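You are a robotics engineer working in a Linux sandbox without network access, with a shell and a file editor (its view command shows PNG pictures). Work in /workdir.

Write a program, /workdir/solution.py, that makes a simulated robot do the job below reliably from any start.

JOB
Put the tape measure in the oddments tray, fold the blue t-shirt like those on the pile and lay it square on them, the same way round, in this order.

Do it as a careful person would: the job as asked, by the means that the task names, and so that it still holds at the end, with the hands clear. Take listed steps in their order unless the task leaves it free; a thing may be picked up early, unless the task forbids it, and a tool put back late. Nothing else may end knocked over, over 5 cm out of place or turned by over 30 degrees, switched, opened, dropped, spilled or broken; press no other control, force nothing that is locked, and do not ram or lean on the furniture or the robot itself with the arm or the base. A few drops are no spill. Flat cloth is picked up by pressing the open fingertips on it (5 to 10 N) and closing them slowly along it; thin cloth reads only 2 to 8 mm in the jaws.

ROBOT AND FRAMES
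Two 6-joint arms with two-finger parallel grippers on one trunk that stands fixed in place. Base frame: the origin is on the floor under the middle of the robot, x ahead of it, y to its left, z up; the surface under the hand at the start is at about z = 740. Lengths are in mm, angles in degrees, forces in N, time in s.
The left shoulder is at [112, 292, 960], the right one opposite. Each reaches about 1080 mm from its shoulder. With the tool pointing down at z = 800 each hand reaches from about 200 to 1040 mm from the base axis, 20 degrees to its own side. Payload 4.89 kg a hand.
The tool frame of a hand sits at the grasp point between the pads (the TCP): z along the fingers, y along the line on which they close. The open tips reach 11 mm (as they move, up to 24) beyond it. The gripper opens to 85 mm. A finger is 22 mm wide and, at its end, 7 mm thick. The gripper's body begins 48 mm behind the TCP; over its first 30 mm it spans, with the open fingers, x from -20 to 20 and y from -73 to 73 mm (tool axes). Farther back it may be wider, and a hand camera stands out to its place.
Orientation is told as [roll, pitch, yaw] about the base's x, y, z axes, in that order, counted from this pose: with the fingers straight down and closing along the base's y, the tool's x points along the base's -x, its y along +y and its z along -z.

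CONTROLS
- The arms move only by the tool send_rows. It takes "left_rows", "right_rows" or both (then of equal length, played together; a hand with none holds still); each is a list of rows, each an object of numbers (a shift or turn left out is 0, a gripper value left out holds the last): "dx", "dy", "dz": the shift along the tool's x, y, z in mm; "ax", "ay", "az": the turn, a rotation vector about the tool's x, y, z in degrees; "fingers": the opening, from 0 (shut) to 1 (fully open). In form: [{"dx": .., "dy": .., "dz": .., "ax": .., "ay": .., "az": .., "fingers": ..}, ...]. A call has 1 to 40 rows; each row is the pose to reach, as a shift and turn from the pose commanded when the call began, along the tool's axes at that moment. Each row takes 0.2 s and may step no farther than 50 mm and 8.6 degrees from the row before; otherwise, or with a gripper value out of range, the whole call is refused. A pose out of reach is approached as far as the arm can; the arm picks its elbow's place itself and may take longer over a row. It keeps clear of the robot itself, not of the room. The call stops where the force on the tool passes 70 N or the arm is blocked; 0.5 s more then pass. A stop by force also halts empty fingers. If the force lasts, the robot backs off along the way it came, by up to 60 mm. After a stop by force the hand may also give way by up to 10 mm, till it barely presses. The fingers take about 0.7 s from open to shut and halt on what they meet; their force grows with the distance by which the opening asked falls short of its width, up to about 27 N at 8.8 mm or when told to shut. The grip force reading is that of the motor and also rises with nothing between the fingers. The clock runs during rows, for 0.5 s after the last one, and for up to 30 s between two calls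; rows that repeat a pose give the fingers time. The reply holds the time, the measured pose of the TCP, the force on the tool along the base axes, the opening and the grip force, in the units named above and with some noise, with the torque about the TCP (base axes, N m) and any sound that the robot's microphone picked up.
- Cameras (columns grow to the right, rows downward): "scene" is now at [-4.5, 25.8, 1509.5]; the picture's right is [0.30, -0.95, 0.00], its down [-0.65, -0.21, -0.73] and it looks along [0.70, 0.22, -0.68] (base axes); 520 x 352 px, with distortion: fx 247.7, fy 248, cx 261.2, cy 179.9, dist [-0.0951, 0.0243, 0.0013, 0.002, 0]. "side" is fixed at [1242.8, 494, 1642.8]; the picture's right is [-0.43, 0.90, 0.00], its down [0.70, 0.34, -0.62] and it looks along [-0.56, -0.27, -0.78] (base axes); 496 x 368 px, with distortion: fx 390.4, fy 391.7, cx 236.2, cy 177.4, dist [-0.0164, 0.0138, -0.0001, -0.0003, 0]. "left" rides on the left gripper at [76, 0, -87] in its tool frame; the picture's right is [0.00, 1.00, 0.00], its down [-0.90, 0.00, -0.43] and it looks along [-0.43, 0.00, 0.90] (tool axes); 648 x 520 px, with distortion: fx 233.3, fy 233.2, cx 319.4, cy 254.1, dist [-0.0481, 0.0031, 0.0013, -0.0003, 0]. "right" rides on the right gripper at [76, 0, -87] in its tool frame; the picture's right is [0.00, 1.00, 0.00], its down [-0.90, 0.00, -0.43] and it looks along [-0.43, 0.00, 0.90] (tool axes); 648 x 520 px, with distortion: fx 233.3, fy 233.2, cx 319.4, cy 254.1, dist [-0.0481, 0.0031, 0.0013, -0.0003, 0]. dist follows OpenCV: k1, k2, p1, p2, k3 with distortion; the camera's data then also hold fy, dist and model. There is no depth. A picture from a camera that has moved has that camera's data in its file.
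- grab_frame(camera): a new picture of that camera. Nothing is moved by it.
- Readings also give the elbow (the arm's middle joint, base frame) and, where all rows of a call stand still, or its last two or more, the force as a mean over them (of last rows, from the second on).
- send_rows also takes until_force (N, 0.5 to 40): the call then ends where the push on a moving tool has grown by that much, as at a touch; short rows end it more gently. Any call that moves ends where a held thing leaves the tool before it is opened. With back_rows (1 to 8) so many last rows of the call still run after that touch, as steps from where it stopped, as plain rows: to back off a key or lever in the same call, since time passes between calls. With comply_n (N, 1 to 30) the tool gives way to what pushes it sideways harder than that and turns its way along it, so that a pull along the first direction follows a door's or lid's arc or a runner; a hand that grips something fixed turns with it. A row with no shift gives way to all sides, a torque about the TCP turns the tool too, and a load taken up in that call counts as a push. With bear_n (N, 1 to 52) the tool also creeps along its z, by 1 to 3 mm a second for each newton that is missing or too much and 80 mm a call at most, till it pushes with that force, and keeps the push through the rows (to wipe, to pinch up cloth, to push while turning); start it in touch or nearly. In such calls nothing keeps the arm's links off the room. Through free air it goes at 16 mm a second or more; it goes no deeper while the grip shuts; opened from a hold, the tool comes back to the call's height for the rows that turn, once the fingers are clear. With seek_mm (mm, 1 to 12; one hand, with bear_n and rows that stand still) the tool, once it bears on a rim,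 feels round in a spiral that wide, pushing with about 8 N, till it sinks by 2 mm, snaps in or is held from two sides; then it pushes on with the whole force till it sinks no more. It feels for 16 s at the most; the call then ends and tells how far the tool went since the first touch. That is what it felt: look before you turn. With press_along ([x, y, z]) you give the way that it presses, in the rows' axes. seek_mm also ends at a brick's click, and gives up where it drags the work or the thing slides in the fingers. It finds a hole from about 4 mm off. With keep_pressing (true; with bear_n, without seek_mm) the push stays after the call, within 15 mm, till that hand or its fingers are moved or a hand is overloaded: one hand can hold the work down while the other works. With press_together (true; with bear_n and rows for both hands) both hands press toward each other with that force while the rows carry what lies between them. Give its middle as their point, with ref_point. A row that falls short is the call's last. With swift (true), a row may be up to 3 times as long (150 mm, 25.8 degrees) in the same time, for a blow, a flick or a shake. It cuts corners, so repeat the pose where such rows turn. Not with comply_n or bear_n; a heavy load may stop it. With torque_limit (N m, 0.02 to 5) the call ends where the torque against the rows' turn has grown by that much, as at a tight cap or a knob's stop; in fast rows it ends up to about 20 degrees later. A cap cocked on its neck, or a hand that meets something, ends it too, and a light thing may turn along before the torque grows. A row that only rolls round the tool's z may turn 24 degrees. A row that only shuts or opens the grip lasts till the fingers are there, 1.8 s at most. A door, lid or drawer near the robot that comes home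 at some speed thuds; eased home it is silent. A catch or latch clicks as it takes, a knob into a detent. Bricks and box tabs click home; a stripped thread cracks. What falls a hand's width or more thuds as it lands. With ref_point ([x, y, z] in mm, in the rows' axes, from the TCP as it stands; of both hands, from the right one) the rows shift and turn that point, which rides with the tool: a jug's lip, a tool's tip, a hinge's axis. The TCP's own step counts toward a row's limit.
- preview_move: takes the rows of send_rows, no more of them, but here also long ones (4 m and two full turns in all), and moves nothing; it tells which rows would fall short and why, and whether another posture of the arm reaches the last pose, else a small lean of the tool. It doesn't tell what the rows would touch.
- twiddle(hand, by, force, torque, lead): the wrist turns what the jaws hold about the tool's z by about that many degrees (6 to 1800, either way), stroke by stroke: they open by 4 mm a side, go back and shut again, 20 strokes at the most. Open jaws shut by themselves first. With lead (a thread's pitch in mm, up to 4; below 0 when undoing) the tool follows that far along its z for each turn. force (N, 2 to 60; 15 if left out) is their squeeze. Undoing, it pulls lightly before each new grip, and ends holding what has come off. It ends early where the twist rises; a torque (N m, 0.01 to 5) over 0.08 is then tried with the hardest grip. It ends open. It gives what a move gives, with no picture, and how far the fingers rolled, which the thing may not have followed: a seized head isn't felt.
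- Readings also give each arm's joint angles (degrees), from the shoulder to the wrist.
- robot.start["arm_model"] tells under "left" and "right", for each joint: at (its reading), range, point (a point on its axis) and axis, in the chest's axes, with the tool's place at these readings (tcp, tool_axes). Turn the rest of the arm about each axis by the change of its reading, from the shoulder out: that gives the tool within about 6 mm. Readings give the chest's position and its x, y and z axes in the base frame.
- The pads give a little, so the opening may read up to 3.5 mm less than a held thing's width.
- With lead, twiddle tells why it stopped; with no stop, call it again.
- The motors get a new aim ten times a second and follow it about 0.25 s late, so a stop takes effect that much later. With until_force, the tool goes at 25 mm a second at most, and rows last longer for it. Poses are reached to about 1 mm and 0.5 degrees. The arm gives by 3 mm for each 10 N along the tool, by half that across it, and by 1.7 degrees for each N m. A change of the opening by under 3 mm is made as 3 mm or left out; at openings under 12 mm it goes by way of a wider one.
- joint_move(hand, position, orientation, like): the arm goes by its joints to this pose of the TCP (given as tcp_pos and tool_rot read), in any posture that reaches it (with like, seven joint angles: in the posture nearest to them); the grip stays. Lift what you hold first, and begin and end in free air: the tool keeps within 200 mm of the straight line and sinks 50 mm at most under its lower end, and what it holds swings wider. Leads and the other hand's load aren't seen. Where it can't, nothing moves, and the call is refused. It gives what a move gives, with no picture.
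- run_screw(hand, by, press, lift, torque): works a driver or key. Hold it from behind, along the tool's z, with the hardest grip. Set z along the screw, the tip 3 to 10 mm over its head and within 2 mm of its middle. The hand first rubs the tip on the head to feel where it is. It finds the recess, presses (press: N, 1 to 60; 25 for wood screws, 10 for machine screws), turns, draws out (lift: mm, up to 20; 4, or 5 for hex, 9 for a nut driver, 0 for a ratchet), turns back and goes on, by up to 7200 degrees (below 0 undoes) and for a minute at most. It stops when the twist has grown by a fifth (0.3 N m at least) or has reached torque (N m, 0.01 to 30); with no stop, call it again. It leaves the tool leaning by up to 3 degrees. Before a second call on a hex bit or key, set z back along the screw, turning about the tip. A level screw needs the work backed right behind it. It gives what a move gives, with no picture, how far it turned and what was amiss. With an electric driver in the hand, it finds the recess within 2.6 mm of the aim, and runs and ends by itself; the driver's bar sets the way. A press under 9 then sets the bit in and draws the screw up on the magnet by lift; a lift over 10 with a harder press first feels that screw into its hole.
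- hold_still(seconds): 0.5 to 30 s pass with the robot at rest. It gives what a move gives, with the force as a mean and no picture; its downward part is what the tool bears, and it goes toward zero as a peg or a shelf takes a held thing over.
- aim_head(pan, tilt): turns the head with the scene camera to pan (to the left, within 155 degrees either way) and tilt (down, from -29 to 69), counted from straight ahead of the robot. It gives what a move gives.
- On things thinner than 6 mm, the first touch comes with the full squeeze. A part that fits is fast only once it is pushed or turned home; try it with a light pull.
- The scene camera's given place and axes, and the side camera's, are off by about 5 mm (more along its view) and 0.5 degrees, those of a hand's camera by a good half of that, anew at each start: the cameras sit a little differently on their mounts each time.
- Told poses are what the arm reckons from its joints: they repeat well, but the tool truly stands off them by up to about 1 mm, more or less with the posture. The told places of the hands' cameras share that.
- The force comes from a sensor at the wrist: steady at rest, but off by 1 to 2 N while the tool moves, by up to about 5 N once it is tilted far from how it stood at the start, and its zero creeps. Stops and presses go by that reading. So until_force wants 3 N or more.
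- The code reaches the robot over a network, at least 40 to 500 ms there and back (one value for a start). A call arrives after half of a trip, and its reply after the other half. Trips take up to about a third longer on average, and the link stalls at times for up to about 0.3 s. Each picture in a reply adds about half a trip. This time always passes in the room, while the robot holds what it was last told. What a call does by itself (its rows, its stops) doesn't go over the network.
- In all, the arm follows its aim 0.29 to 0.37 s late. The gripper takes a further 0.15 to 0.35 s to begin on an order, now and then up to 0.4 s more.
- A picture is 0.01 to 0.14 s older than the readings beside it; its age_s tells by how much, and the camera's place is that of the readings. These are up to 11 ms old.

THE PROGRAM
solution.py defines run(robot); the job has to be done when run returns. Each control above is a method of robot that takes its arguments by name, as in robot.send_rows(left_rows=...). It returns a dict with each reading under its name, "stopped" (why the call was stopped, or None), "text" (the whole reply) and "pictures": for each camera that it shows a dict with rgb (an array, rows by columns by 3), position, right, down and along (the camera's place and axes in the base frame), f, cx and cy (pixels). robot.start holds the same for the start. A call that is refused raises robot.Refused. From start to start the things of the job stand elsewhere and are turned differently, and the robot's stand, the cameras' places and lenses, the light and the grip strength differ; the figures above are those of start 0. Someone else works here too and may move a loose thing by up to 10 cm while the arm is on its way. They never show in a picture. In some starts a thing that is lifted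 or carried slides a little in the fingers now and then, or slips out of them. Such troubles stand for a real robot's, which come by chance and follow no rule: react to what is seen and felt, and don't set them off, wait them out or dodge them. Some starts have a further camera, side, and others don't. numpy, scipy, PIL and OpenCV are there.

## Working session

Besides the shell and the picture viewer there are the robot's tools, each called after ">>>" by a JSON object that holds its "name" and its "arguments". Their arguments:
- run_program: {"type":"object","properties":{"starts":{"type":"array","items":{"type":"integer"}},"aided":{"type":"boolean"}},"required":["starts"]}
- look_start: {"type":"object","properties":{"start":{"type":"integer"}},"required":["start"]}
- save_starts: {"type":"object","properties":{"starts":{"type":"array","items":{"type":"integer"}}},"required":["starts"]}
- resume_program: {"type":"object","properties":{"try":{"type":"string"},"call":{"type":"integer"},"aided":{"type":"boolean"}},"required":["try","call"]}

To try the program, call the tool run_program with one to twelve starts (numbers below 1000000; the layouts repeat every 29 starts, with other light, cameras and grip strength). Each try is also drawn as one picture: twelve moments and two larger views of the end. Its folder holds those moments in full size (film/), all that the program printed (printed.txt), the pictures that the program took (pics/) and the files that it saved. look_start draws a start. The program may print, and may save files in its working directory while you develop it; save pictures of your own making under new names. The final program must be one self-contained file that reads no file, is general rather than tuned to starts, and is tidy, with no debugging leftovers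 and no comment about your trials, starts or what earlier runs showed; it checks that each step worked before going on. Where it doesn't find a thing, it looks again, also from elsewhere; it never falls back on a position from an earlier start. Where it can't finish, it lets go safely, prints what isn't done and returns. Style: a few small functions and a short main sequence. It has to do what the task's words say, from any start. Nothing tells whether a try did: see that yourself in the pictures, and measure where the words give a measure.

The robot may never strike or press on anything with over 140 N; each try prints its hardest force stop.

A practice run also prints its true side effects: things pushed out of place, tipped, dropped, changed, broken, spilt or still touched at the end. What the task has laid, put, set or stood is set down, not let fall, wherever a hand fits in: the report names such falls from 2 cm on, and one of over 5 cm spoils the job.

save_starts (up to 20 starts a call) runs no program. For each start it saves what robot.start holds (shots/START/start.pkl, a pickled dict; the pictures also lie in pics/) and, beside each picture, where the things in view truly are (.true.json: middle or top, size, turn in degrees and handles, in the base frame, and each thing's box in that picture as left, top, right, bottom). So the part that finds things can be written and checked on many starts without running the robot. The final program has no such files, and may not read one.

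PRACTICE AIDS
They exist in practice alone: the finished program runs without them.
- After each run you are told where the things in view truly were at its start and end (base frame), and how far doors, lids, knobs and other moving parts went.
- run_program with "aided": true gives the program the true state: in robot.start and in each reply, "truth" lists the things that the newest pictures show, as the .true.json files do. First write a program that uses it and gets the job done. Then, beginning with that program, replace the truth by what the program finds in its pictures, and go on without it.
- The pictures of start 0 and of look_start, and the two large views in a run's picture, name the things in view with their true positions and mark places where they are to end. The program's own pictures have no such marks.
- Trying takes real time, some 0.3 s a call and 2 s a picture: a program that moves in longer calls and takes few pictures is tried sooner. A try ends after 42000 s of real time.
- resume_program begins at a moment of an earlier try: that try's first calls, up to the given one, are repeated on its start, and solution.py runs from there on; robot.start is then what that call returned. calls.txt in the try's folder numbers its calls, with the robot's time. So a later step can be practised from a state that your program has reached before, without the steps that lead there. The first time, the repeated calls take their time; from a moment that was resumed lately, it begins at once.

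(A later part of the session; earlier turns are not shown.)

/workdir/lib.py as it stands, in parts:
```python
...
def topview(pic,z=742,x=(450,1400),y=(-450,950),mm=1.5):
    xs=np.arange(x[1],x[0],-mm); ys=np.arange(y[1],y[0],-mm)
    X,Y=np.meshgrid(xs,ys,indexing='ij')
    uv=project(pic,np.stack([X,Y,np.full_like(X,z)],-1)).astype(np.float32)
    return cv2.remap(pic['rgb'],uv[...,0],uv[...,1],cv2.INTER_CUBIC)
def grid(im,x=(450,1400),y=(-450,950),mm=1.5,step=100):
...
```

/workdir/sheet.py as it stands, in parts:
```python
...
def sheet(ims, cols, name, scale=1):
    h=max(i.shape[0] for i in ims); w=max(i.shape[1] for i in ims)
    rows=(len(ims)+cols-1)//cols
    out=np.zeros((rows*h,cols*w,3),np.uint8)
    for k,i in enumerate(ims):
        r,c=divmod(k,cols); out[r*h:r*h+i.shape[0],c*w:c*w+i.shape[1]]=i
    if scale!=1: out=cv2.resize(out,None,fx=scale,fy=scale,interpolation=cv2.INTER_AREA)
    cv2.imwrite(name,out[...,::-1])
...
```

```bash
cd /workdir; for s in 1 2 5 7 11 18; do echo == $s; cut -c1-330 runs/005_start$s/log.txt | head -16; done; cat runs/005_start0/calls.txt; cat sheet.py
```

```text
== 1
variant 1
edge 602.0
pinch t=11.4 None l [785.1, 523.3, 767.1] [0.2, -0.2, -17.3] F[-0.4, -0.8, 5.9] gap 3.2 g33.1 | r [810.2, 112.6, 766.8] [0.3, -2.0, 26.7] F[-1.0, 1.3, 5.4] gap 2.4 g32.5
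  short of reach right -18
hang t=15.9 None l [950.8, 479.7, 1421.5] [-0.4, -64.5, -14.9] F[0.2, -2.2, -0.6] gap 3.2 g32.4 | r [828.3, 53.0, 1402.4] [-2.9, -85.0, -11.8] F[0.1, 1.8, -1.2] gap 2.4 g32.8
    a {'own_corners': [[973.0, 485.0, 1394.0], [859.0, 39.0, 1384.0], [864.0, 50.0, 866.0], [990.0, 509.0, 890.0]], 'neck': [924.0, 274.0, 769.0], 'top_z': 1430.0, 'lies_open': 0.1, 'corners': [[1054.0, 517.0, 881.0], [965.0, 516.0, 905.0], [839.0, 49.0, 1389.0], [889.0, -2.0, 865.0]]}
  short of reach right -6
laid t=17.2 None l [958.2, 479.1, 1415.4] [0.4, -62.9, -15.3] F[0.0, -2.4, 0.5] gap 3.2 g32.5 | r [829.8, 51.3, 1402.3] [-2.7, -84.9, -12.0] F[-0.1, 1.5, -0.4] gap 2.4 g33.0
    b {'own_corners': [[980.0, 485.0, 1386.0], [861.0, 38.0, 1384.0], [857.0, 35.0, 867.0], [990.0, 488.0, 881.0]], 'neck': [929.0, 266.0, 765.0], 'top_z': 1422.0, 'lies_open': 0.09, 'corners': [[1050.0, 513.0, 873.0], [985.0, 501.0, 892.0], [840.0, 48.0, 1389.0], [895.0, -9.0, 866.0]]}
down t=23.9 None l [721.7, 541.1, 776.4] [-0.1, -16.8, -15.0] F[0.6, -0.4, 0.3] gap 34.4 g0.0 | r [609.9, 114.0, 776.1] [0.0, -17.2, -15.1] F[-1.0, 0.0, 0.2] gap 34.4 g0.1
    c {'own_corners': [[723.0, 562.0, 742.0], [609.0, 112.0, 742.0], [858.0, 33.0, 741.0], [983.0, 490.0, 741.0]], 'neck': [928.0, 269.0, 742.0], 'top_z': 817.0, 'lies_open': 0.47, 'corners': [[1041.0, 503.0, 743.0], [723.0, 562.0, 742.0], [602.0, 111.0, 752.0], [894.0, 4.0, 752.0]]}
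pinch t=32.2 None l [644.1, 236.3, 888.0] [0.3, -1.4, -13.1] F[0.0, -0.3, 0.5] gap 0.0 g23.3 | r [653.7, 128.7, 1042.6] [0.3, -17.6, -0.4] F[-1.1, 0.3, 0.3] gap 34.4 g0.1
H t=33.1 None l [644.3, 236.2, 885.8] [0.3, -1.5, -13.1] F[-0.1, -0.2, 0.9] gap 0.0 g23.8 | r [653.7, 128.6, 1042.7] [0.3, -17.6, -0.4] F[-1.1, 0.4, 0.2] gap 34.4 g0.0
    d {'own_corners': [[723.0, 562.0, 742.0], [609.0, 112.0, 742.0], [858.0, 33.0, 741.0], [983.0, 490.0, 741.0]], 'neck': [928.0, 269.0, 742.0], 'top_z': 817.0, 'lies_open': 0.47, 'corners': [[1041.0, 503.0, 743.0], [723.0, 562.0, 742.0], [602.0, 111.0, 752.0], [894.0, 4.0, 752.0]]}
S [933.30014422 122.64116538 745.        ]
  short of reach right -21
== 2
variant 2
edge 604.0
pinch t=15.2 None l [804.0, 616.3, 766.6] [0.3, -0.1, -15.2] F[-0.2, -0.5, 5.8] gap 3.2 g4.0 | r [836.9, 202.9, 767.7] [0.0, -20.5, 28.3] F[0.8, 0.6, 6.9] gap 3.6 g3.6
  short of reach right -5
hang t=19.8 None l [885.0, 510.6, 1439.6] [-0.3, -60.1, -0.2] F[3.6, 0.4, 0.6] gap 2.0 g30.0 | r [885.4, 47.7, 1415.6] [-175.1, -88.4, 175.2] F[0.1, 4.6, -0.7] gap 2.0 g29.9
    a {'own_corners': [[909.0, 518.0, 1408.0], [914.0, 41.0, 1396.0], [942.0, 35.0, 874.0], [916.0, 518.0, 903.0]], 'neck': [909.0, 295.0, 776.0], 'top_z': 1443.0, 'lies_open': 0.11, 'corners': [[1001.0, 59.0, 874.0], [985.0, 547.0, 892.0], [892.0, 515.0, 908.0], [914.0, 25.0, 921.0]]}
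  short of reach right 0
laid t=23.8 None l [647.9, 509.1, 1157.2] [0.2, -60.2, -0.2] F[4.2, 0.2, 1.0] gap 2.0 g29.8 | r [647.1, 46.3, 1156.6] [-0.3, -59.9, 0.3] F[0.4, 4.1, 0.7] gap 2.0 g29.9
    b {'own_corners': [[672.0, 517.0, 1126.0], [662.0, 39.0, 1125.0], [893.0, 55.0, 781.0], [791.0, 502.0, 741.0]], 'neck': [924.0, 280.0, 745.0], 'top_z': 1161.0, 'lies_open': 0.39, 'corners': [[894.0, 55.0, 791.0], [863.0, 541.0, 744.0], [653.0, 509.0, 1138.0], [652.0, 46.0, 1143.0]]}
down t=29.5 None l [616.4, 510.5, 776.3] [-0.4, -16.5, 0.7] F[1.2, 0.0, 0.6] gap 34.0 g0.0 | r [617.2, 43.8, 777.2] [0.2, -16.7, -0.1] F[0.4, 0.4, 0.0] gap 34.0 g0.1
    c {'own_corners': [[573.0, 419.0, 712.0], [613.0, 39.0, 742.0], [893.0, 55.0, 780.0], [790.0, 501.0, 741.0]], 'neck': [925.0, 280.0, 745.0], 'top_z': 794.0, 'lies_open': 0.45, 'corners': [[894.0, 54.0, 790.0], [861.0, 541.0, 744.0], [567.0, 430.0, 718.0], [612.0, 37.0, 754.0]]}
pinch t=36.4 None l [611.5, 222.5, 926.9] [-1.4, -4.0, 4.6] F[-1.9, 3.3, 1.9] gap 34.0 g0.0 | r [653.5, 130.1, 1041.4] [-0.1, -17.9, -0.1] F[1.6, -3.3, -1.3] gap 33.6 g0.1
H t=38.0 None l [611.4, 222.3, 926.6] [-1.4, -4.1, 4.7] F[-1.6, 2.8, 0.8] gap 0.0 g22.4 | r [653.4, 130.3, 1041.9] [0.0, -17.9, -0.1] F[1.5, -3.2, -0.6] gap 34.0 g0.1
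    d {'own_corners': [[573.0, 419.0, 712.0], [613.0, 39.0, 742.0], [893.0, 55.0, 780.0], [790.0, 501.0, 741.0]], 'neck': [925.0, 280.0, 745.0], 'top_z': 794.0, 'lies_open': 0.45, 'corners': [[894.0, 54.0, 790.0], [861.0, 541.0, 744.0], [567.0, 430.0, 718.0], [612.0, 37.0, 754.0]]}
S [913. 140. 745.]
pinch t=50.5 None l [611.8, 222.8, 927.4] [-0.4, -3.8, 4.6] F[0.0, -0.2, -0.3] gap 0.0 g22.3 | r [905.0, 140.2, 768.5] [-0.5, -32.1, 0.2] F[-0.7, -0.1, 6.3] gap 3.2 g6.8
== 5
variant 5
edge 605.0
pinch t=22.4 None l [749.2, 548.7, 766.7] [-0.1, -0.3, -19.1] F[-0.6, -1.2, 6.2] gap 4.4 g5.9 | r [765.4, 139.2, 766.6] [0.2, -0.4, 24.9] F[0.0, 0.6, 5.5] gap 4.4 g11.0
  short of reach right -2
hang t=28.0 None l [895.6, 475.3, 1438.4] [0.0, -59.5, -0.2] F[-1.0, -2.1, -0.9] gap 4.4 g5.7 | r [889.4, 35.0, 1426.1] [-171.2, -87.2, 171.3] F[3.1, 1.0, -1.6] gap 4.0 g11.3
    a {'own_corners': [[919.0, 481.0, 1408.0], [923.0, 23.0, 1410.0], [929.0, 3.0, 892.0], [907.0, 486.0, 902.0]], 'neck': [928.0, 250.0, 791.0], 'top_z': 1445.0, 'lies_open': 0.08, 'corners': [[992.0, 6.0, 890.0], [953.0, 528.0, 888.0], [906.0, 506.0, 913.0], [903.0, 7.0, 905.0]]}
laid t=32.1 None l [650.8, 477.3, 1152.0] [0.5, -60.3, -0.4] F[-1.2, -2.3, -0.4] gap 4.4 g6.2 | r [651.1, 34.1, 1153.6] [0.2, -60.1, -0.4] F[1.8, 1.8, -0.5] gap 4.0 g11.0
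    b {'own_corners': [[675.0, 484.0, 1122.0], [671.0, 23.0, 1122.0], [826.0, 16.0, 741.0], [812.0, 486.0, 741.0]], 'neck': [900.0, 246.0, 742.0], 'top_z': 1159.0, 'lies_open': 0.4, 'corners': [[887.0, -8.0, 757.0], [879.0, 517.0, 743.0], [655.0, 478.0, 1136.0], [656.0, 33.0, 1136.0]]}
down t=37.7 None l [617.4, 477.3, 777.2] [-0.1, -16.6, 0.5] F[-0.4, 0.0, 0.8] gap 34.4 g0.0 | r [618.4, 32.1, 776.0] [0.1, -16.7, 0.3] F[0.4, 0.1, -0.4] gap 34.0 g0.1
    c {'own_corners': [[613.0, 499.0, 742.0], [597.0, 22.0, 741.0], [826.0, 16.0, 741.0], [811.0, 486.0, 741.0]], 'neck': [900.0, 246.0, 742.0], 'top_z': 793.0, 'lies_open': 0.48, 'corners': [[877.0, 518.0, 744.0], [613.0, 499.0, 742.0], [597.0, 22.0, 741.0], [886.0, -8.0, 758.0]]}
pinch t=46.3 None l [612.1, 217.3, 929.1] [-1.9, -5.0, -1.2] F[-2.8, 6.4, 3.3] gap 0.0 g30.1 | r [653.8, 128.8, 1041.2] [0.2, -18.1, -0.3] F[2.6, -5.4, -2.6] gap 33.5 g0.1
H t=47.4 None l [612.1, 217.3, 929.1] [-1.9, -5.0, -1.2] F[-3.1, 6.4, 3.7] gap 0.0 g30.2 | r [653.8, 128.8, 1041.2] [0.2, -18.1, -0.3] F[2.6, -5.5, -2.6] gap 33.5 g0.1
    d {'own_corners': [[613.0, 499.0, 742.0], [597.0, 22.0, 741.0], [826.0, 16.0, 741.0], [811.0, 486.0, 741.0]], 'neck': [900.0, 246.0, 742.0], 'top_z': 793.0, 'lies_open': 0.48, 'corners': [[877.0, 518.0, 744.0], [613.0, 499.0, 742.0], [597.0, 22.0, 741.0], [886.0, -8.0, 758.0]]}
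S [927. 106. 745.]
pinch t=62.4 None l [611.2, 217.5, 927.9] [0.1, -4.2, -1.4] F[-0.3, 0.5, 0.2] gap 0.0 g29.8 | r [921.1, 107.4, 767.7] [-0.2, -29.3, 0.1] F[1.0, 2.1, 8.2] gap 3.6 g4.9
line t=67.4 None l [631.3, 609.1, 1377.8] [44.7, 0.1, -90.4] F[-1.2, -0.3, -0.3] gap 0.0 g30.4 | r [630.0, 19.9, 1372.6] [44.5, -0.2, -90.0] F[2.2, 0.1, -2.1] gap 2.0 g41.3
== 7
variant 6
edge 604.0
pinch t=19.0 None l [852.7, 516.9, 767.6] [0.0, -0.3, -35.4] F[-1.3, -0.7, 6.5] gap 4.8 g6.0 | r [748.9, 121.4, 766.3] [0.1, -0.3, 8.7] F[0.2, 1.4, 5.3] gap 2.5 g20.7
hang t=24.2 None l [662.0, 475.0, 1438.0] [0.7, -59.6, -0.7] F[0.6, 0.7, -0.6] gap 4.4 g5.0 | r [664.9, 32.2, 1438.2] [-0.6, -59.6, 0.7] F[-2.1, 1.4, 0.4] gap 2.5 g20.8
  short of reach right -1
laid t=27.6 None l [650.4, 477.0, 1151.7] [-0.3, -60.5, 0.2] F[0.2, -0.6, 0.5] gap 4.4 g5.6 | r [649.0, 33.7, 1152.7] [0.6, -60.4, -0.5] F[-2.2, 1.5, 1.7] gap 2.5 g21.2
    b {'own_corners': [[672.0, 486.0, 1119.0], [671.0, 29.0, 1122.0], [856.0, 8.0, 741.0], [843.0, 496.0, 741.0]], 'neck': [966.0, 257.0, 743.0], 'top_z': 1159.0, 'lies_open': 0.45, 'corners': [[871.0, -37.0, 743.0], [899.0, 521.0, 743.0], [656.0, 478.0, 1134.0], [653.0, 34.0, 1136.0]]}
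down t=33.7 None l [616.9, 477.2, 777.5] [0.2, -16.7, 0.0] F[0.9, 0.1, 1.2] gap 34.4 g0.0 | r [616.7, 33.5, 777.4] [-0.2, -16.7, 0.0] F[0.2, 0.5, 0.9] gap 34.4 g0.0
    c {'own_corners': [[612.0, 495.0, 742.0], [620.0, 40.0, 742.0], [855.0, 8.0, 741.0], [841.0, 497.0, 741.0]], 'neck': [966.0, 257.0, 744.0], 'top_z': 797.0, 'lies_open': 0.51, 'corners': [[870.0, -38.0, 743.0], [889.0, 530.0, 743.0], [612.0, 495.0, 742.0], [615.0, 29.0, 742.0]]}
pinch t=40.8 None l [621.7, 227.8, 929.0] [-0.8, -4.0, 0.6] F[-0.1, 2.1, 1.4] gap 34.4 g0.1 | r [652.9, 128.2, 1042.0] [0.1, -17.9, 0.0] F[-0.1, -1.9, -0.6] gap 34.0 g0.1
H t=42.5 None l [621.7, 228.3, 928.2] [-0.8, -4.0, 0.5] F[-0.3, 1.0, 1.6] gap 0.0 g15.1 | r [652.8, 128.3, 1042.2] [0.1, -17.9, -0.1] F[0.2, -1.1, 0.0] gap 34.0 g0.1
    d {'own_corners': [[612.0, 495.0, 742.0], [620.0, 40.0, 742.0], [855.0, 8.0, 741.0], [841.0, 497.0, 741.0]], 'neck': [966.0, 257.0, 744.0], 'top_z': 797.0, 'lies_open': 0.51, 'corners': [[870.0, -38.0, 743.0], [889.0, 530.0, 743.0], [612.0, 495.0, 742.0], [615.0, 29.0, 742.0]]}
S [934. 117. 745.]
pinch t=49.8 None l [621.6, 228.1, 928.0] [-0.3, -3.9, 0.5] F[0.0, -0.3, 0.5] gap 0.0 g15.0 | r [924.8, 118.1, 768.4] [0.0, -32.0, -0.1] F[-1.0, 0.3, 6.3] gap 3.2 g20.3
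line t=54.6 None l [626.9, 557.9, 1378.7] [44.8, 0.3, -89.7] F[0.2, 1.3, 0.0] gap 0.0 g15.1 | r [627.5, -32.2, 1373.7] [45.0, -0.1, -89.8] F[-1.5, -0.1, 0.4] gap 2.9 g20.9
taut t=58.5 None l [626.9, 557.9, 1378.5] [44.9, 0.3, -89.6] F[0.2, 1.3, 0.3] gap 0.0 g15.0 | r [626.9, -101.9, 1373.6] [45.1, -0.2, -89.8] F[-1.1, 0.3, 0.6] gap 2.9 g20.8
== 11
variant 9
edge 607.0
pinch t=14.6 None l [860.8, 563.4, 766.5] [0.4, 0.0, -37.4] F[-1.5, -0.9, 5.6] gap 1.1 g29.4 | r [742.9, 169.7, 766.9] [0.2, -0.4, 6.1] F[-0.2, -0.2, 5.9] gap 4.0 g4.8
  short of reach right -18
hang t=20.6 None l [948.3, 483.9, 1409.2] [-0.4, -64.4, -15.0] F[-5.4, -0.2, 1.2] gap 0.7 g30.1 | r [832.3, 56.0, 1394.0] [-3.3, -83.8, -11.3] F[-1.7, 0.8, 3.6] gap 4.0 g4.6
    a {'own_corners': [[963.0, 469.0, 1371.0], [855.0, 38.0, 1373.0], [891.0, 31.0, 836.0], [1011.0, 511.0, 877.0]], 'neck': [913.0, 303.0, 747.0], 'top_z': 1424.0, 'lies_open': 0.11, 'corners': [[1061.0, 529.0, 886.0], [984.0, 508.0, 884.0], [845.0, 52.0, 1384.0], [938.0, 18.0, 839.0]]}
  short of reach right -6
laid t=21.6 None l [956.8, 480.0, 1410.4] [0.0, -62.6, -14.9] F[-5.3, 0.2, 1.5] gap 0.7 g29.8 | r [833.9, 52.7, 1396.2] [-3.6, -84.0, -11.0] F[-1.4, 1.1, 4.3] gap 4.0 g4.4
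    b {'own_corners': [[970.0, 466.0, 1372.0], [857.0, 35.0, 1375.0], [888.0, 36.0, 837.0], [1005.0, 498.0, 875.0]], 'neck': [913.0, 298.0, 748.0], 'top_z': 1424.0, 'lies_open': 0.11, 'corners': [[1054.0, 518.0, 881.0], [978.0, 493.0, 884.0], [847.0, 49.0, 1386.0], [930.0, 12.0, 840.0]]}
down t=28.1 None l [730.3, 538.8, 775.9] [0.1, -17.1, -14.9] F[-1.2, 0.0, 0.8] gap 33.5 g0.0 | r [615.2, 111.8, 775.8] [0.0, -17.1, -14.9] F[-0.4, 0.0, 0.8] gap 33.8 g0.1
    c {'own_corners': [[749.0, 516.0, 742.0], [615.0, 79.0, 743.0], [881.0, 27.0, 741.0], [1027.0, 517.0, 744.0]], 'neck': [911.0, 285.0, 742.0], 'top_z': 818.0, 'lies_open': 0.46, 'corners': [[1063.0, 512.0, 750.0], [726.0, 521.0, 754.0], [615.0, 79.0, 743.0], [929.0, 16.0, 748.0]]}
pinch t=36.1 None l [647.5, 235.3, 910.0] [0.5, -2.9, -13.6] F[-0.5, -0.3, 0.2] gap 0.0 g24.8 | r [652.8, 128.5, 1042.3] [0.3, -17.8, -0.3] F[0.6, -0.5, 1.7] gap 33.8 g0.1
H t=37.0 None l [647.4, 235.3, 910.1] [0.5, -2.9, -13.6] F[-0.6, -0.4, 0.2] gap 0.0 g24.1 | r [652.8, 128.6, 1042.4] [0.3, -17.8, -0.3] F[0.3, -0.5, 1.6] gap 33.8 g0.1
    d {'own_corners': [[749.0, 516.0, 742.0], [615.0, 79.0, 743.0], [881.0, 27.0, 741.0], [1027.0, 517.0, 744.0]], 'neck': [911.0, 285.0, 742.0], 'top_z': 818.0, 'lies_open': 0.46, 'corners': [[1063.0, 512.0, 750.0], [726.0, 521.0, 754.0], [615.0, 79.0, 743.0], [929.0, 16.0, 748.0]]}
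S [916.30014422 138.64116538 745.        ]
  short of reach right -17
== 18
variant 11
edge 604.0
pinch t=17.4 None l [749.8, 457.8, 766.5] [-0.2, -0.4, -19.4] F[-1.6, -0.7, 7.0] gap 4.0 g12.2 | r [759.1, 49.1, 766.8] [0.1, -0.5, 24.6] F[1.0, 0.1, 5.8] gap 2.0 g43.7
  short of reach right -2
hang t=23.4 None l [893.3, 474.5, 1439.2] [0.3, -59.6, -0.6] F[-1.2, 0.9, -1.6] gap 4.0 g11.5 | r [892.3, 34.2, 1423.4] [-174.5, -87.5, 174.8] F[-2.0, 4.4, -1.7] gap 2.0 g43.7
    a {'own_corners': [[913.0, 485.0, 1408.0], [925.0, 27.0, 1408.0], [929.0, 5.0, 892.0], [930.0, 505.0, 913.0]], 'neck': [919.0, 263.0, 789.0], 'top_z': 1447.0, 'lies_open': 0.1, 'corners': [[967.0, -21.0, 905.0], [988.0, 523.0, 905.0], [917.0, 503.0, 1058.0], [933.0, -8.0, 902.0]]}
laid t=29.4 None l [650.5, 476.9, 1126.4] [-0.1, -60.1, 0.2] F[-1.6, 0.8, -1.3] gap 4.0 g11.2 | r [650.6, 34.6, 1126.6] [0.2, -60.3, -0.3] F[-1.4, 3.3, -1.4] gap 2.0 g44.1
    b {'own_corners': [[670.0, 488.0, 1096.0], [671.0, 28.0, 1095.0], [794.0, 5.0, 741.0], [780.0, 506.0, 741.0]], 'neck': [917.0, 267.0, 748.0], 'top_z': 1135.0, 'lies_open': 0.38, 'corners': [[836.0, -10.0, 754.0], [828.0, 538.0, 746.0], [666.0, 532.0, 746.0], [655.0, 34.0, 1108.0]]}
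down t=36.1 None l [618.8, 478.5, 776.5] [0.0, -17.1, -0.1] F[-0.1, 1.0, 0.0] gap 34.1 g0.0 | r [616.7, 32.2, 777.7] [0.1, -16.8, 0.0] F[-0.5, 0.3, -0.3] gap 34.1 g0.0
    c {'own_corners': [[616.0, 500.0, 742.0], [617.0, 50.0, 742.0], [792.0, 4.0, 741.0], [779.0, 506.0, 741.0]], 'neck': [917.0, 268.0, 748.0], 'top_z': 794.0, 'lies_open': 0.43, 'corners': [[826.0, -19.0, 753.0], [827.0, 539.0, 746.0], [616.0, 500.0, 742.0], [610.0, 42.0, 748.0]]}
pinch t=44.3 None l [622.8, 230.1, 927.5] [-0.6, -4.0, 0.2] F[0.0, 2.5, 1.6] gap 36.7 g0.1 | r [653.5, 129.9, 1042.1] [0.0, -17.9, 0.1] F[-0.5, -0.8, -1.8] gap 34.1 g0.0
H t=46.3 None l [622.6, 230.3, 926.6] [-0.5, -4.0, 0.2] F[-0.5, 1.7, 1.1] gap 0.0 g35.4 | r [653.5, 129.8, 1042.1] [0.0, -17.8, 0.1] F[-0.5, -0.5, -1.5] gap 34.1 g0.0
    d {'own_corners': [[616.0, 500.0, 742.0], [617.0, 50.0, 742.0], [792.0, 4.0, 741.0], [779.0, 506.0, 741.0]], 'neck': [917.0, 268.0, 748.0], 'top_z': 794.0, 'lies_open': 0.43, 'corners': [[826.0, -19.0, 753.0], [827.0, 539.0, 746.0], [616.0, 500.0, 742.0], [610.0, 42.0, 748.0]]}
S [883. 128. 745.]
pinch t=58.2 None l [622.4, 230.1, 926.6] [-0.1, -3.9, 0.1] F[0.0, 0.4, 0.6] gap 0.0 g35.6 | r [877.3, 126.9, 768.5] [-0.4, -21.0, 0.0] F[-1.8, 0.0, 5.7] gap 2.9 g8.0
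line t=63.5 None l [627.7, 560.0, 1377.5] [44.9, 0.1, -90.0] F[-1.1, 1.8, -0.7] gap 0.0 g35.5 | r [626.1, -31.8, 1372.2] [44.9, 0.1, -90.1] F[-1.6, 1.1, -2.7] gap 2.9 g7.8
1 2.2 s send_rows
2 2.4 s grab_frame
3 2.6 s grab_frame
4 6.0 s send_rows
5 14.2 s send_rows
6 19.9 s send_rows
7 20.1 s grab_frame
8 23.8 s send_rows
9 24.0 s grab_frame
10 28.1 s send_rows
11 29.7 s send_rows
12 32.3 s send_rows
13 32.5 s grab_frame
14 32.8 s grab_frame
15 33.0 s grab_frame
16 35.3 s send_rows
17 37.9 s send_rows
18 38.9 s send_rows
19 39.1 s grab_frame
20 39.4 s grab_frame
21 42.5 s send_rows
22 47.9 s send_rows
23 48.1 s grab_frame
24 52.6 s send_rows
25 56.4 s send_rows
26 56.5 s grab_frame
27 56.8 s grab_frame
28 60.7 s send_rows
29 60.9 s grab_frame
30 64.6 s send_rows
31 64.8 s grab_frame
32 66.5 s send_rows
33 69.7 s send_rows
34 69.9 s grab_frame
35 70.2 s grab_frame
36 70.4 s grab_frame
import pickle, json, sys, numpy as np, cv2
def sheet(ims, cols, name, scale=1):
    h=max(i.shape[0] for i in ims); w=max(i.shape[1] for i in ims)
    rows=(len(ims)+cols-1)//cols
    out=np.zeros((rows*h,cols*w,3),np.uint8)
    for k,i in enumerate(ims):
        r,c=divmod(k,cols); out[r*h:r*h+i.shape[0],c*w:c*w+i.shape[1]]=i
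    if scale!=1: out=cv2.resize(out,None,fx=scale,fy=scale,interpolation=cv2.INTER_AREA)
    cv2.imwrite(name,out[...,::-1])
if __name__=='__main__':
    import glob
    for s in range(32):
        d=pickle.load(open(f'shots/{s}/start.pkl','rb'))
        T={}
        for f in glob.glob(f'shots/{s}/pics/*.true.json'):
            for t in json.load(open(f))['things']:
                T[(t['name'],tuple(t.get('centre',t.get('top'))))]=t
        print(s, d['left_tcp_pos'], d['right_tcp_pos'], d['head pan, tilt'], {k:v['rgb'].shape[:2]+(v['f'],) for k,v in d['pictures'].items()})
        for k,t in T.items():
            if 'top' in t: continue
            print('    ', {a:b for a,b in t.items() if a not in('box','tilt','corners')})
```

```bash
cd /workdir; cat > tmp1.py <<'E'
import pickle,numpy as np,os
from sheet import sheet
ims=[]
for s in (0,1,2,5,7,11,18):
    for n in 'abc':
        f=f'runs/005_start{s}/{n}.pkl'
        ims.append(pickle.load(open(f,'rb'))['rgb'] if os.path.exists(f) else np.zeros((368,496,3),np.uint8))
sheet(ims[:12],3,'v/b5a.png',1.2); sheet(ims[12:],3,'v/b5b.png',1.2)
E
python3 tmp1.py; ls v | tail -5
```

```text
b5b.png
c.png
right.png
scene.png
side.png
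```

View /workdir/v/b5a.png

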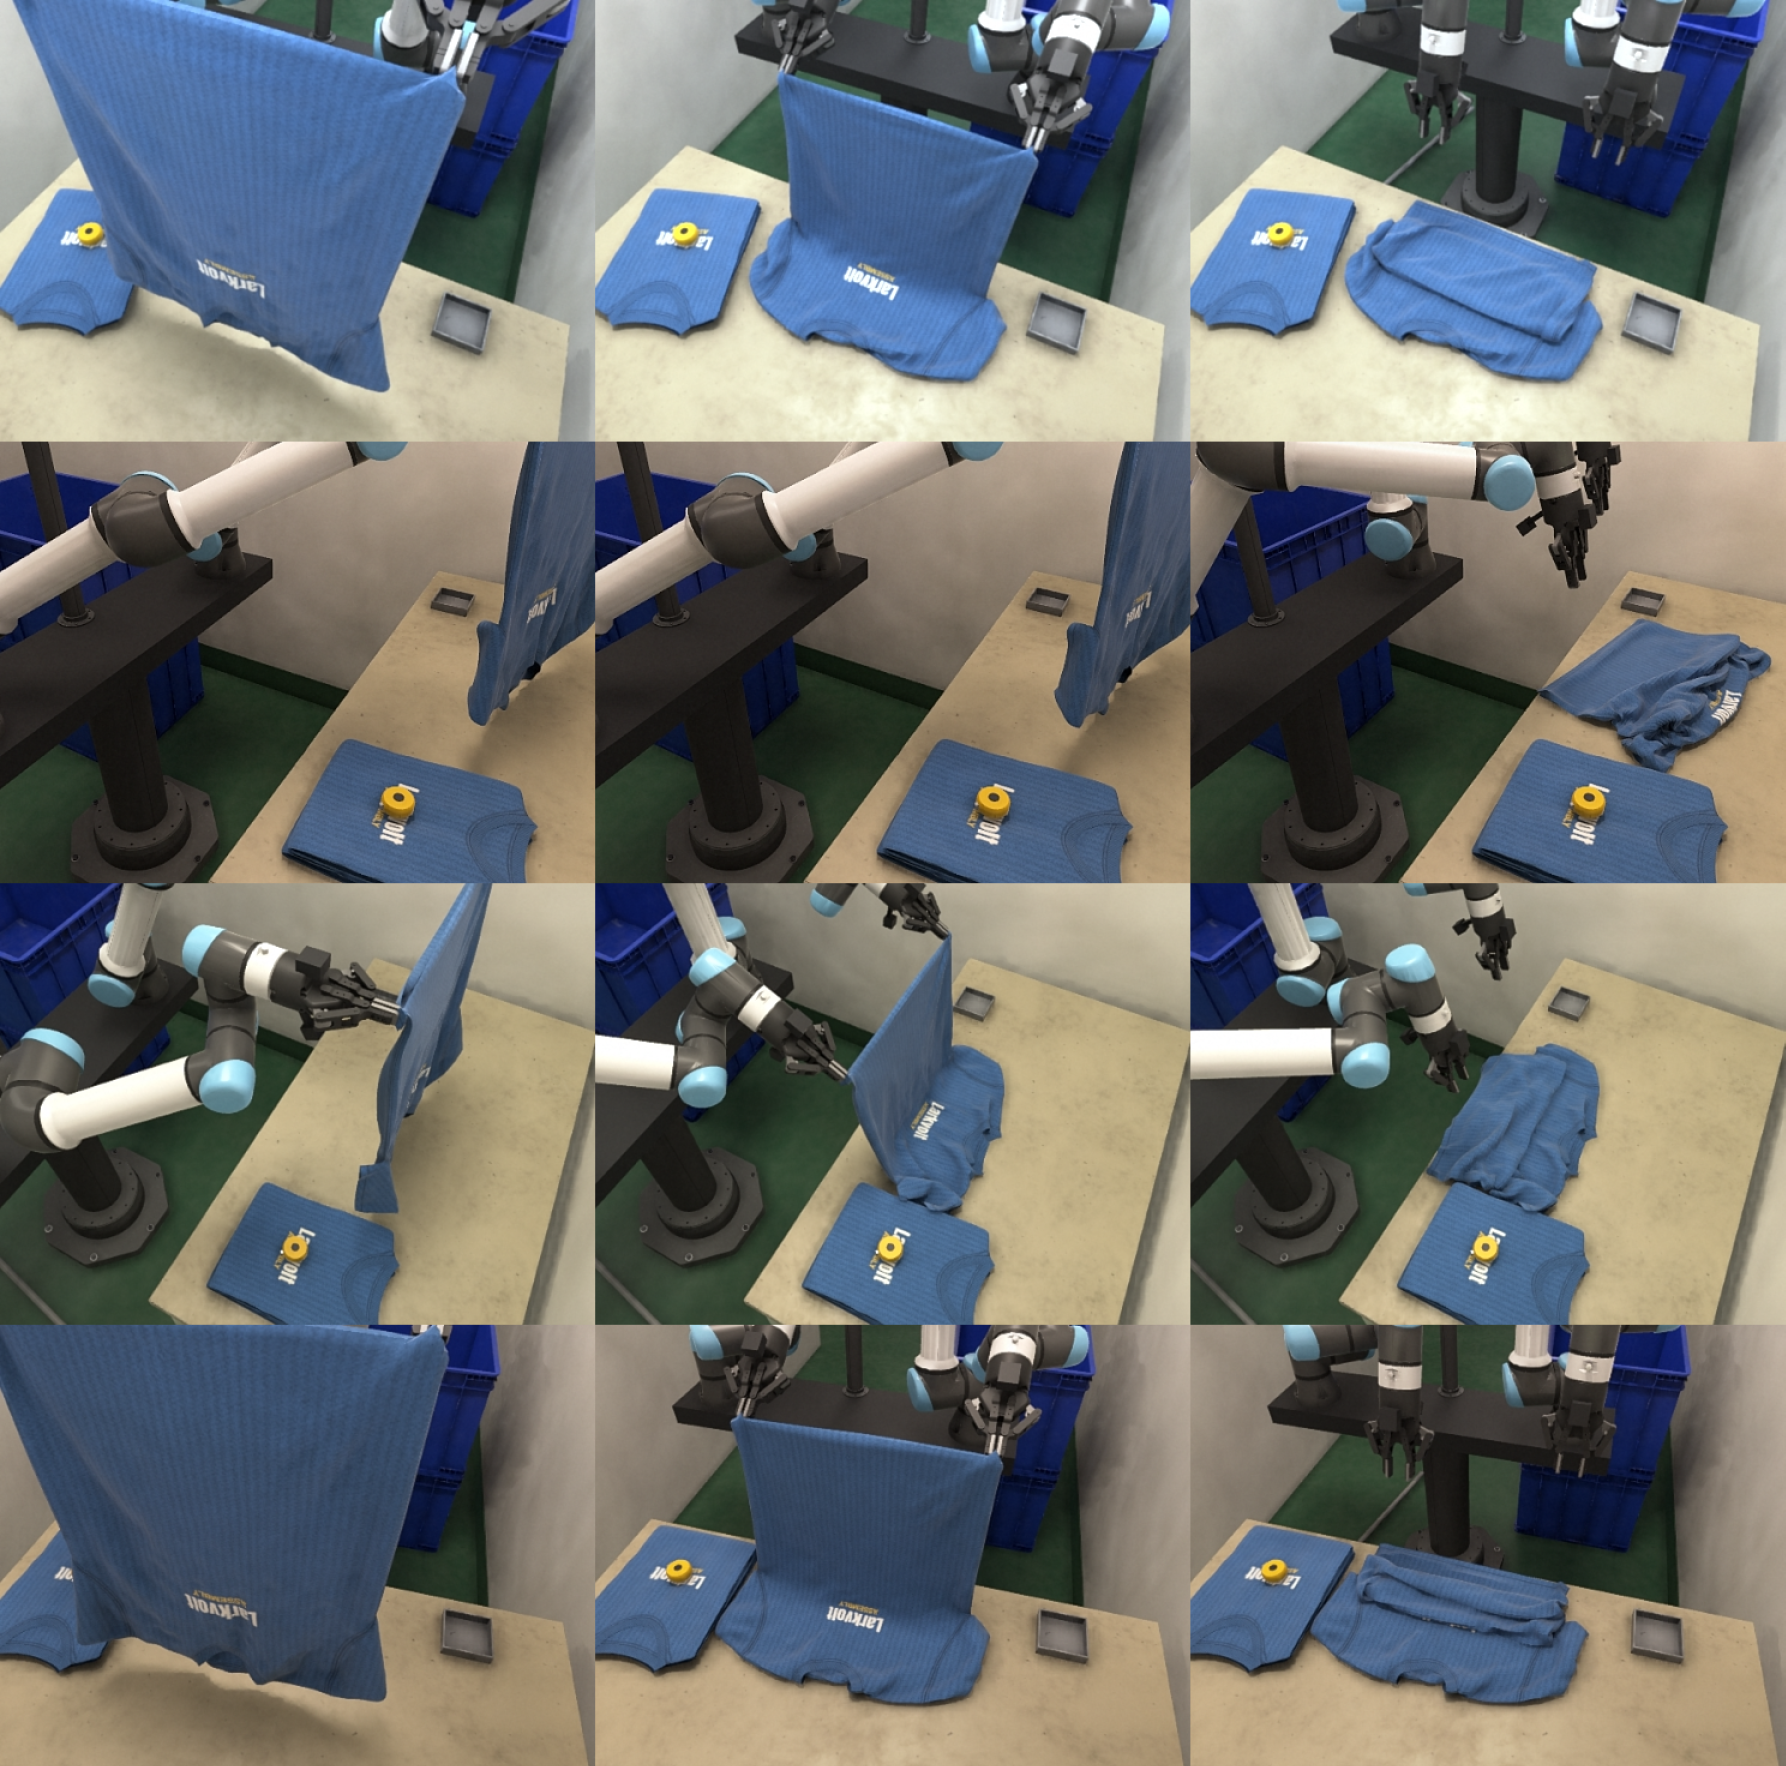

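View /workdir/v/b5b.png

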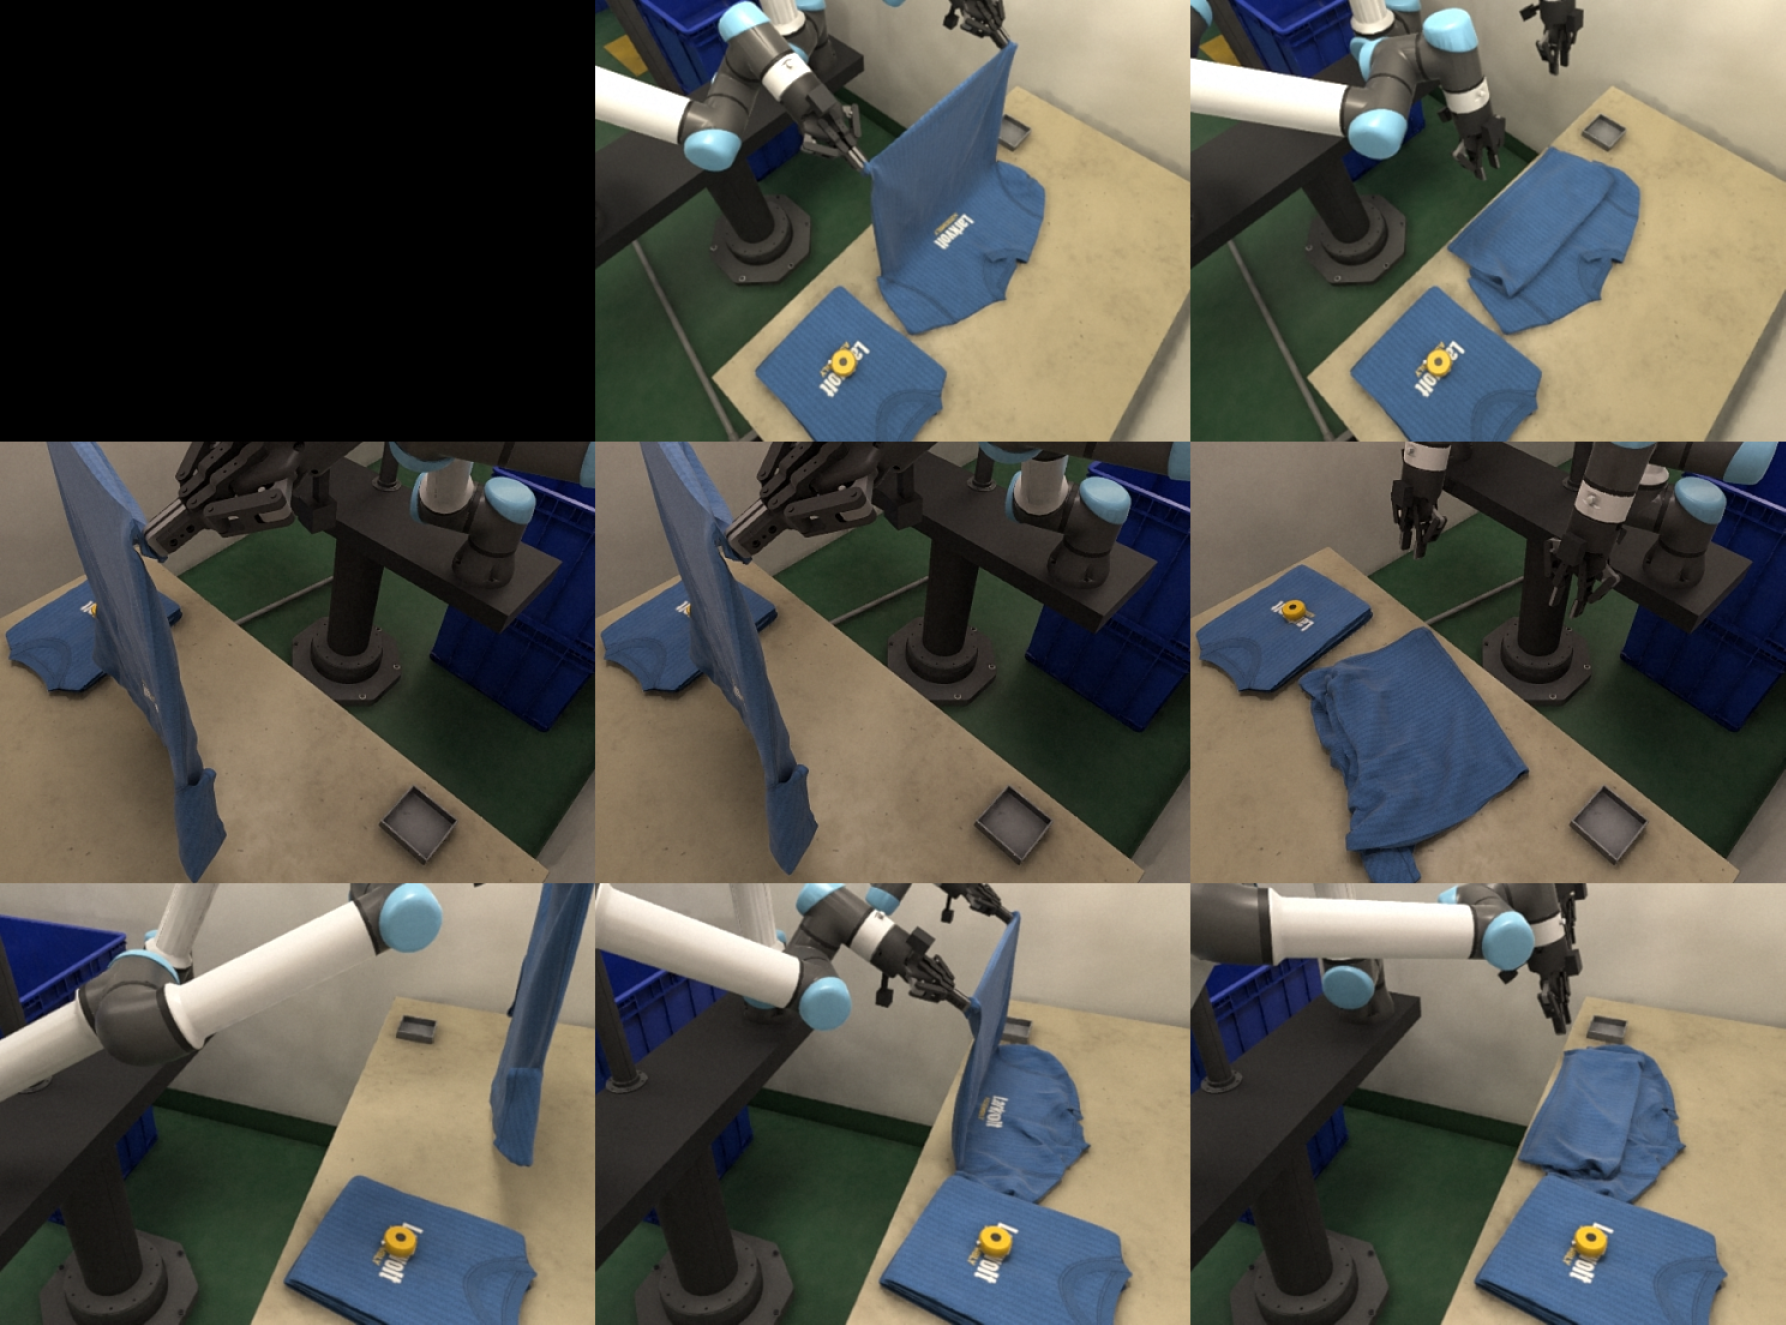

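```bash
cd /workdir; cat > tmp1.py <<'E'
import pickle,numpy as np,os
from lib import *
from sheet import sheet
ims=[]
kw=dict(x=(550,1100),y=(-350,650),mm=1.1)
for s,n in ((7,'b'),(7,'c_right'),(7,'c_left'),(0,'b'),(0,'c_right'),(5,'c_right')):
    p=pickle.load(open(f'runs/005_start{s}/{n}.pkl','rb'))
    ims.append(grid(topview(p,**kw),**kw))
sheet(ims,2,'v/t.png',1)
E
python3 tmp1.py
```

```text
(no output)
```

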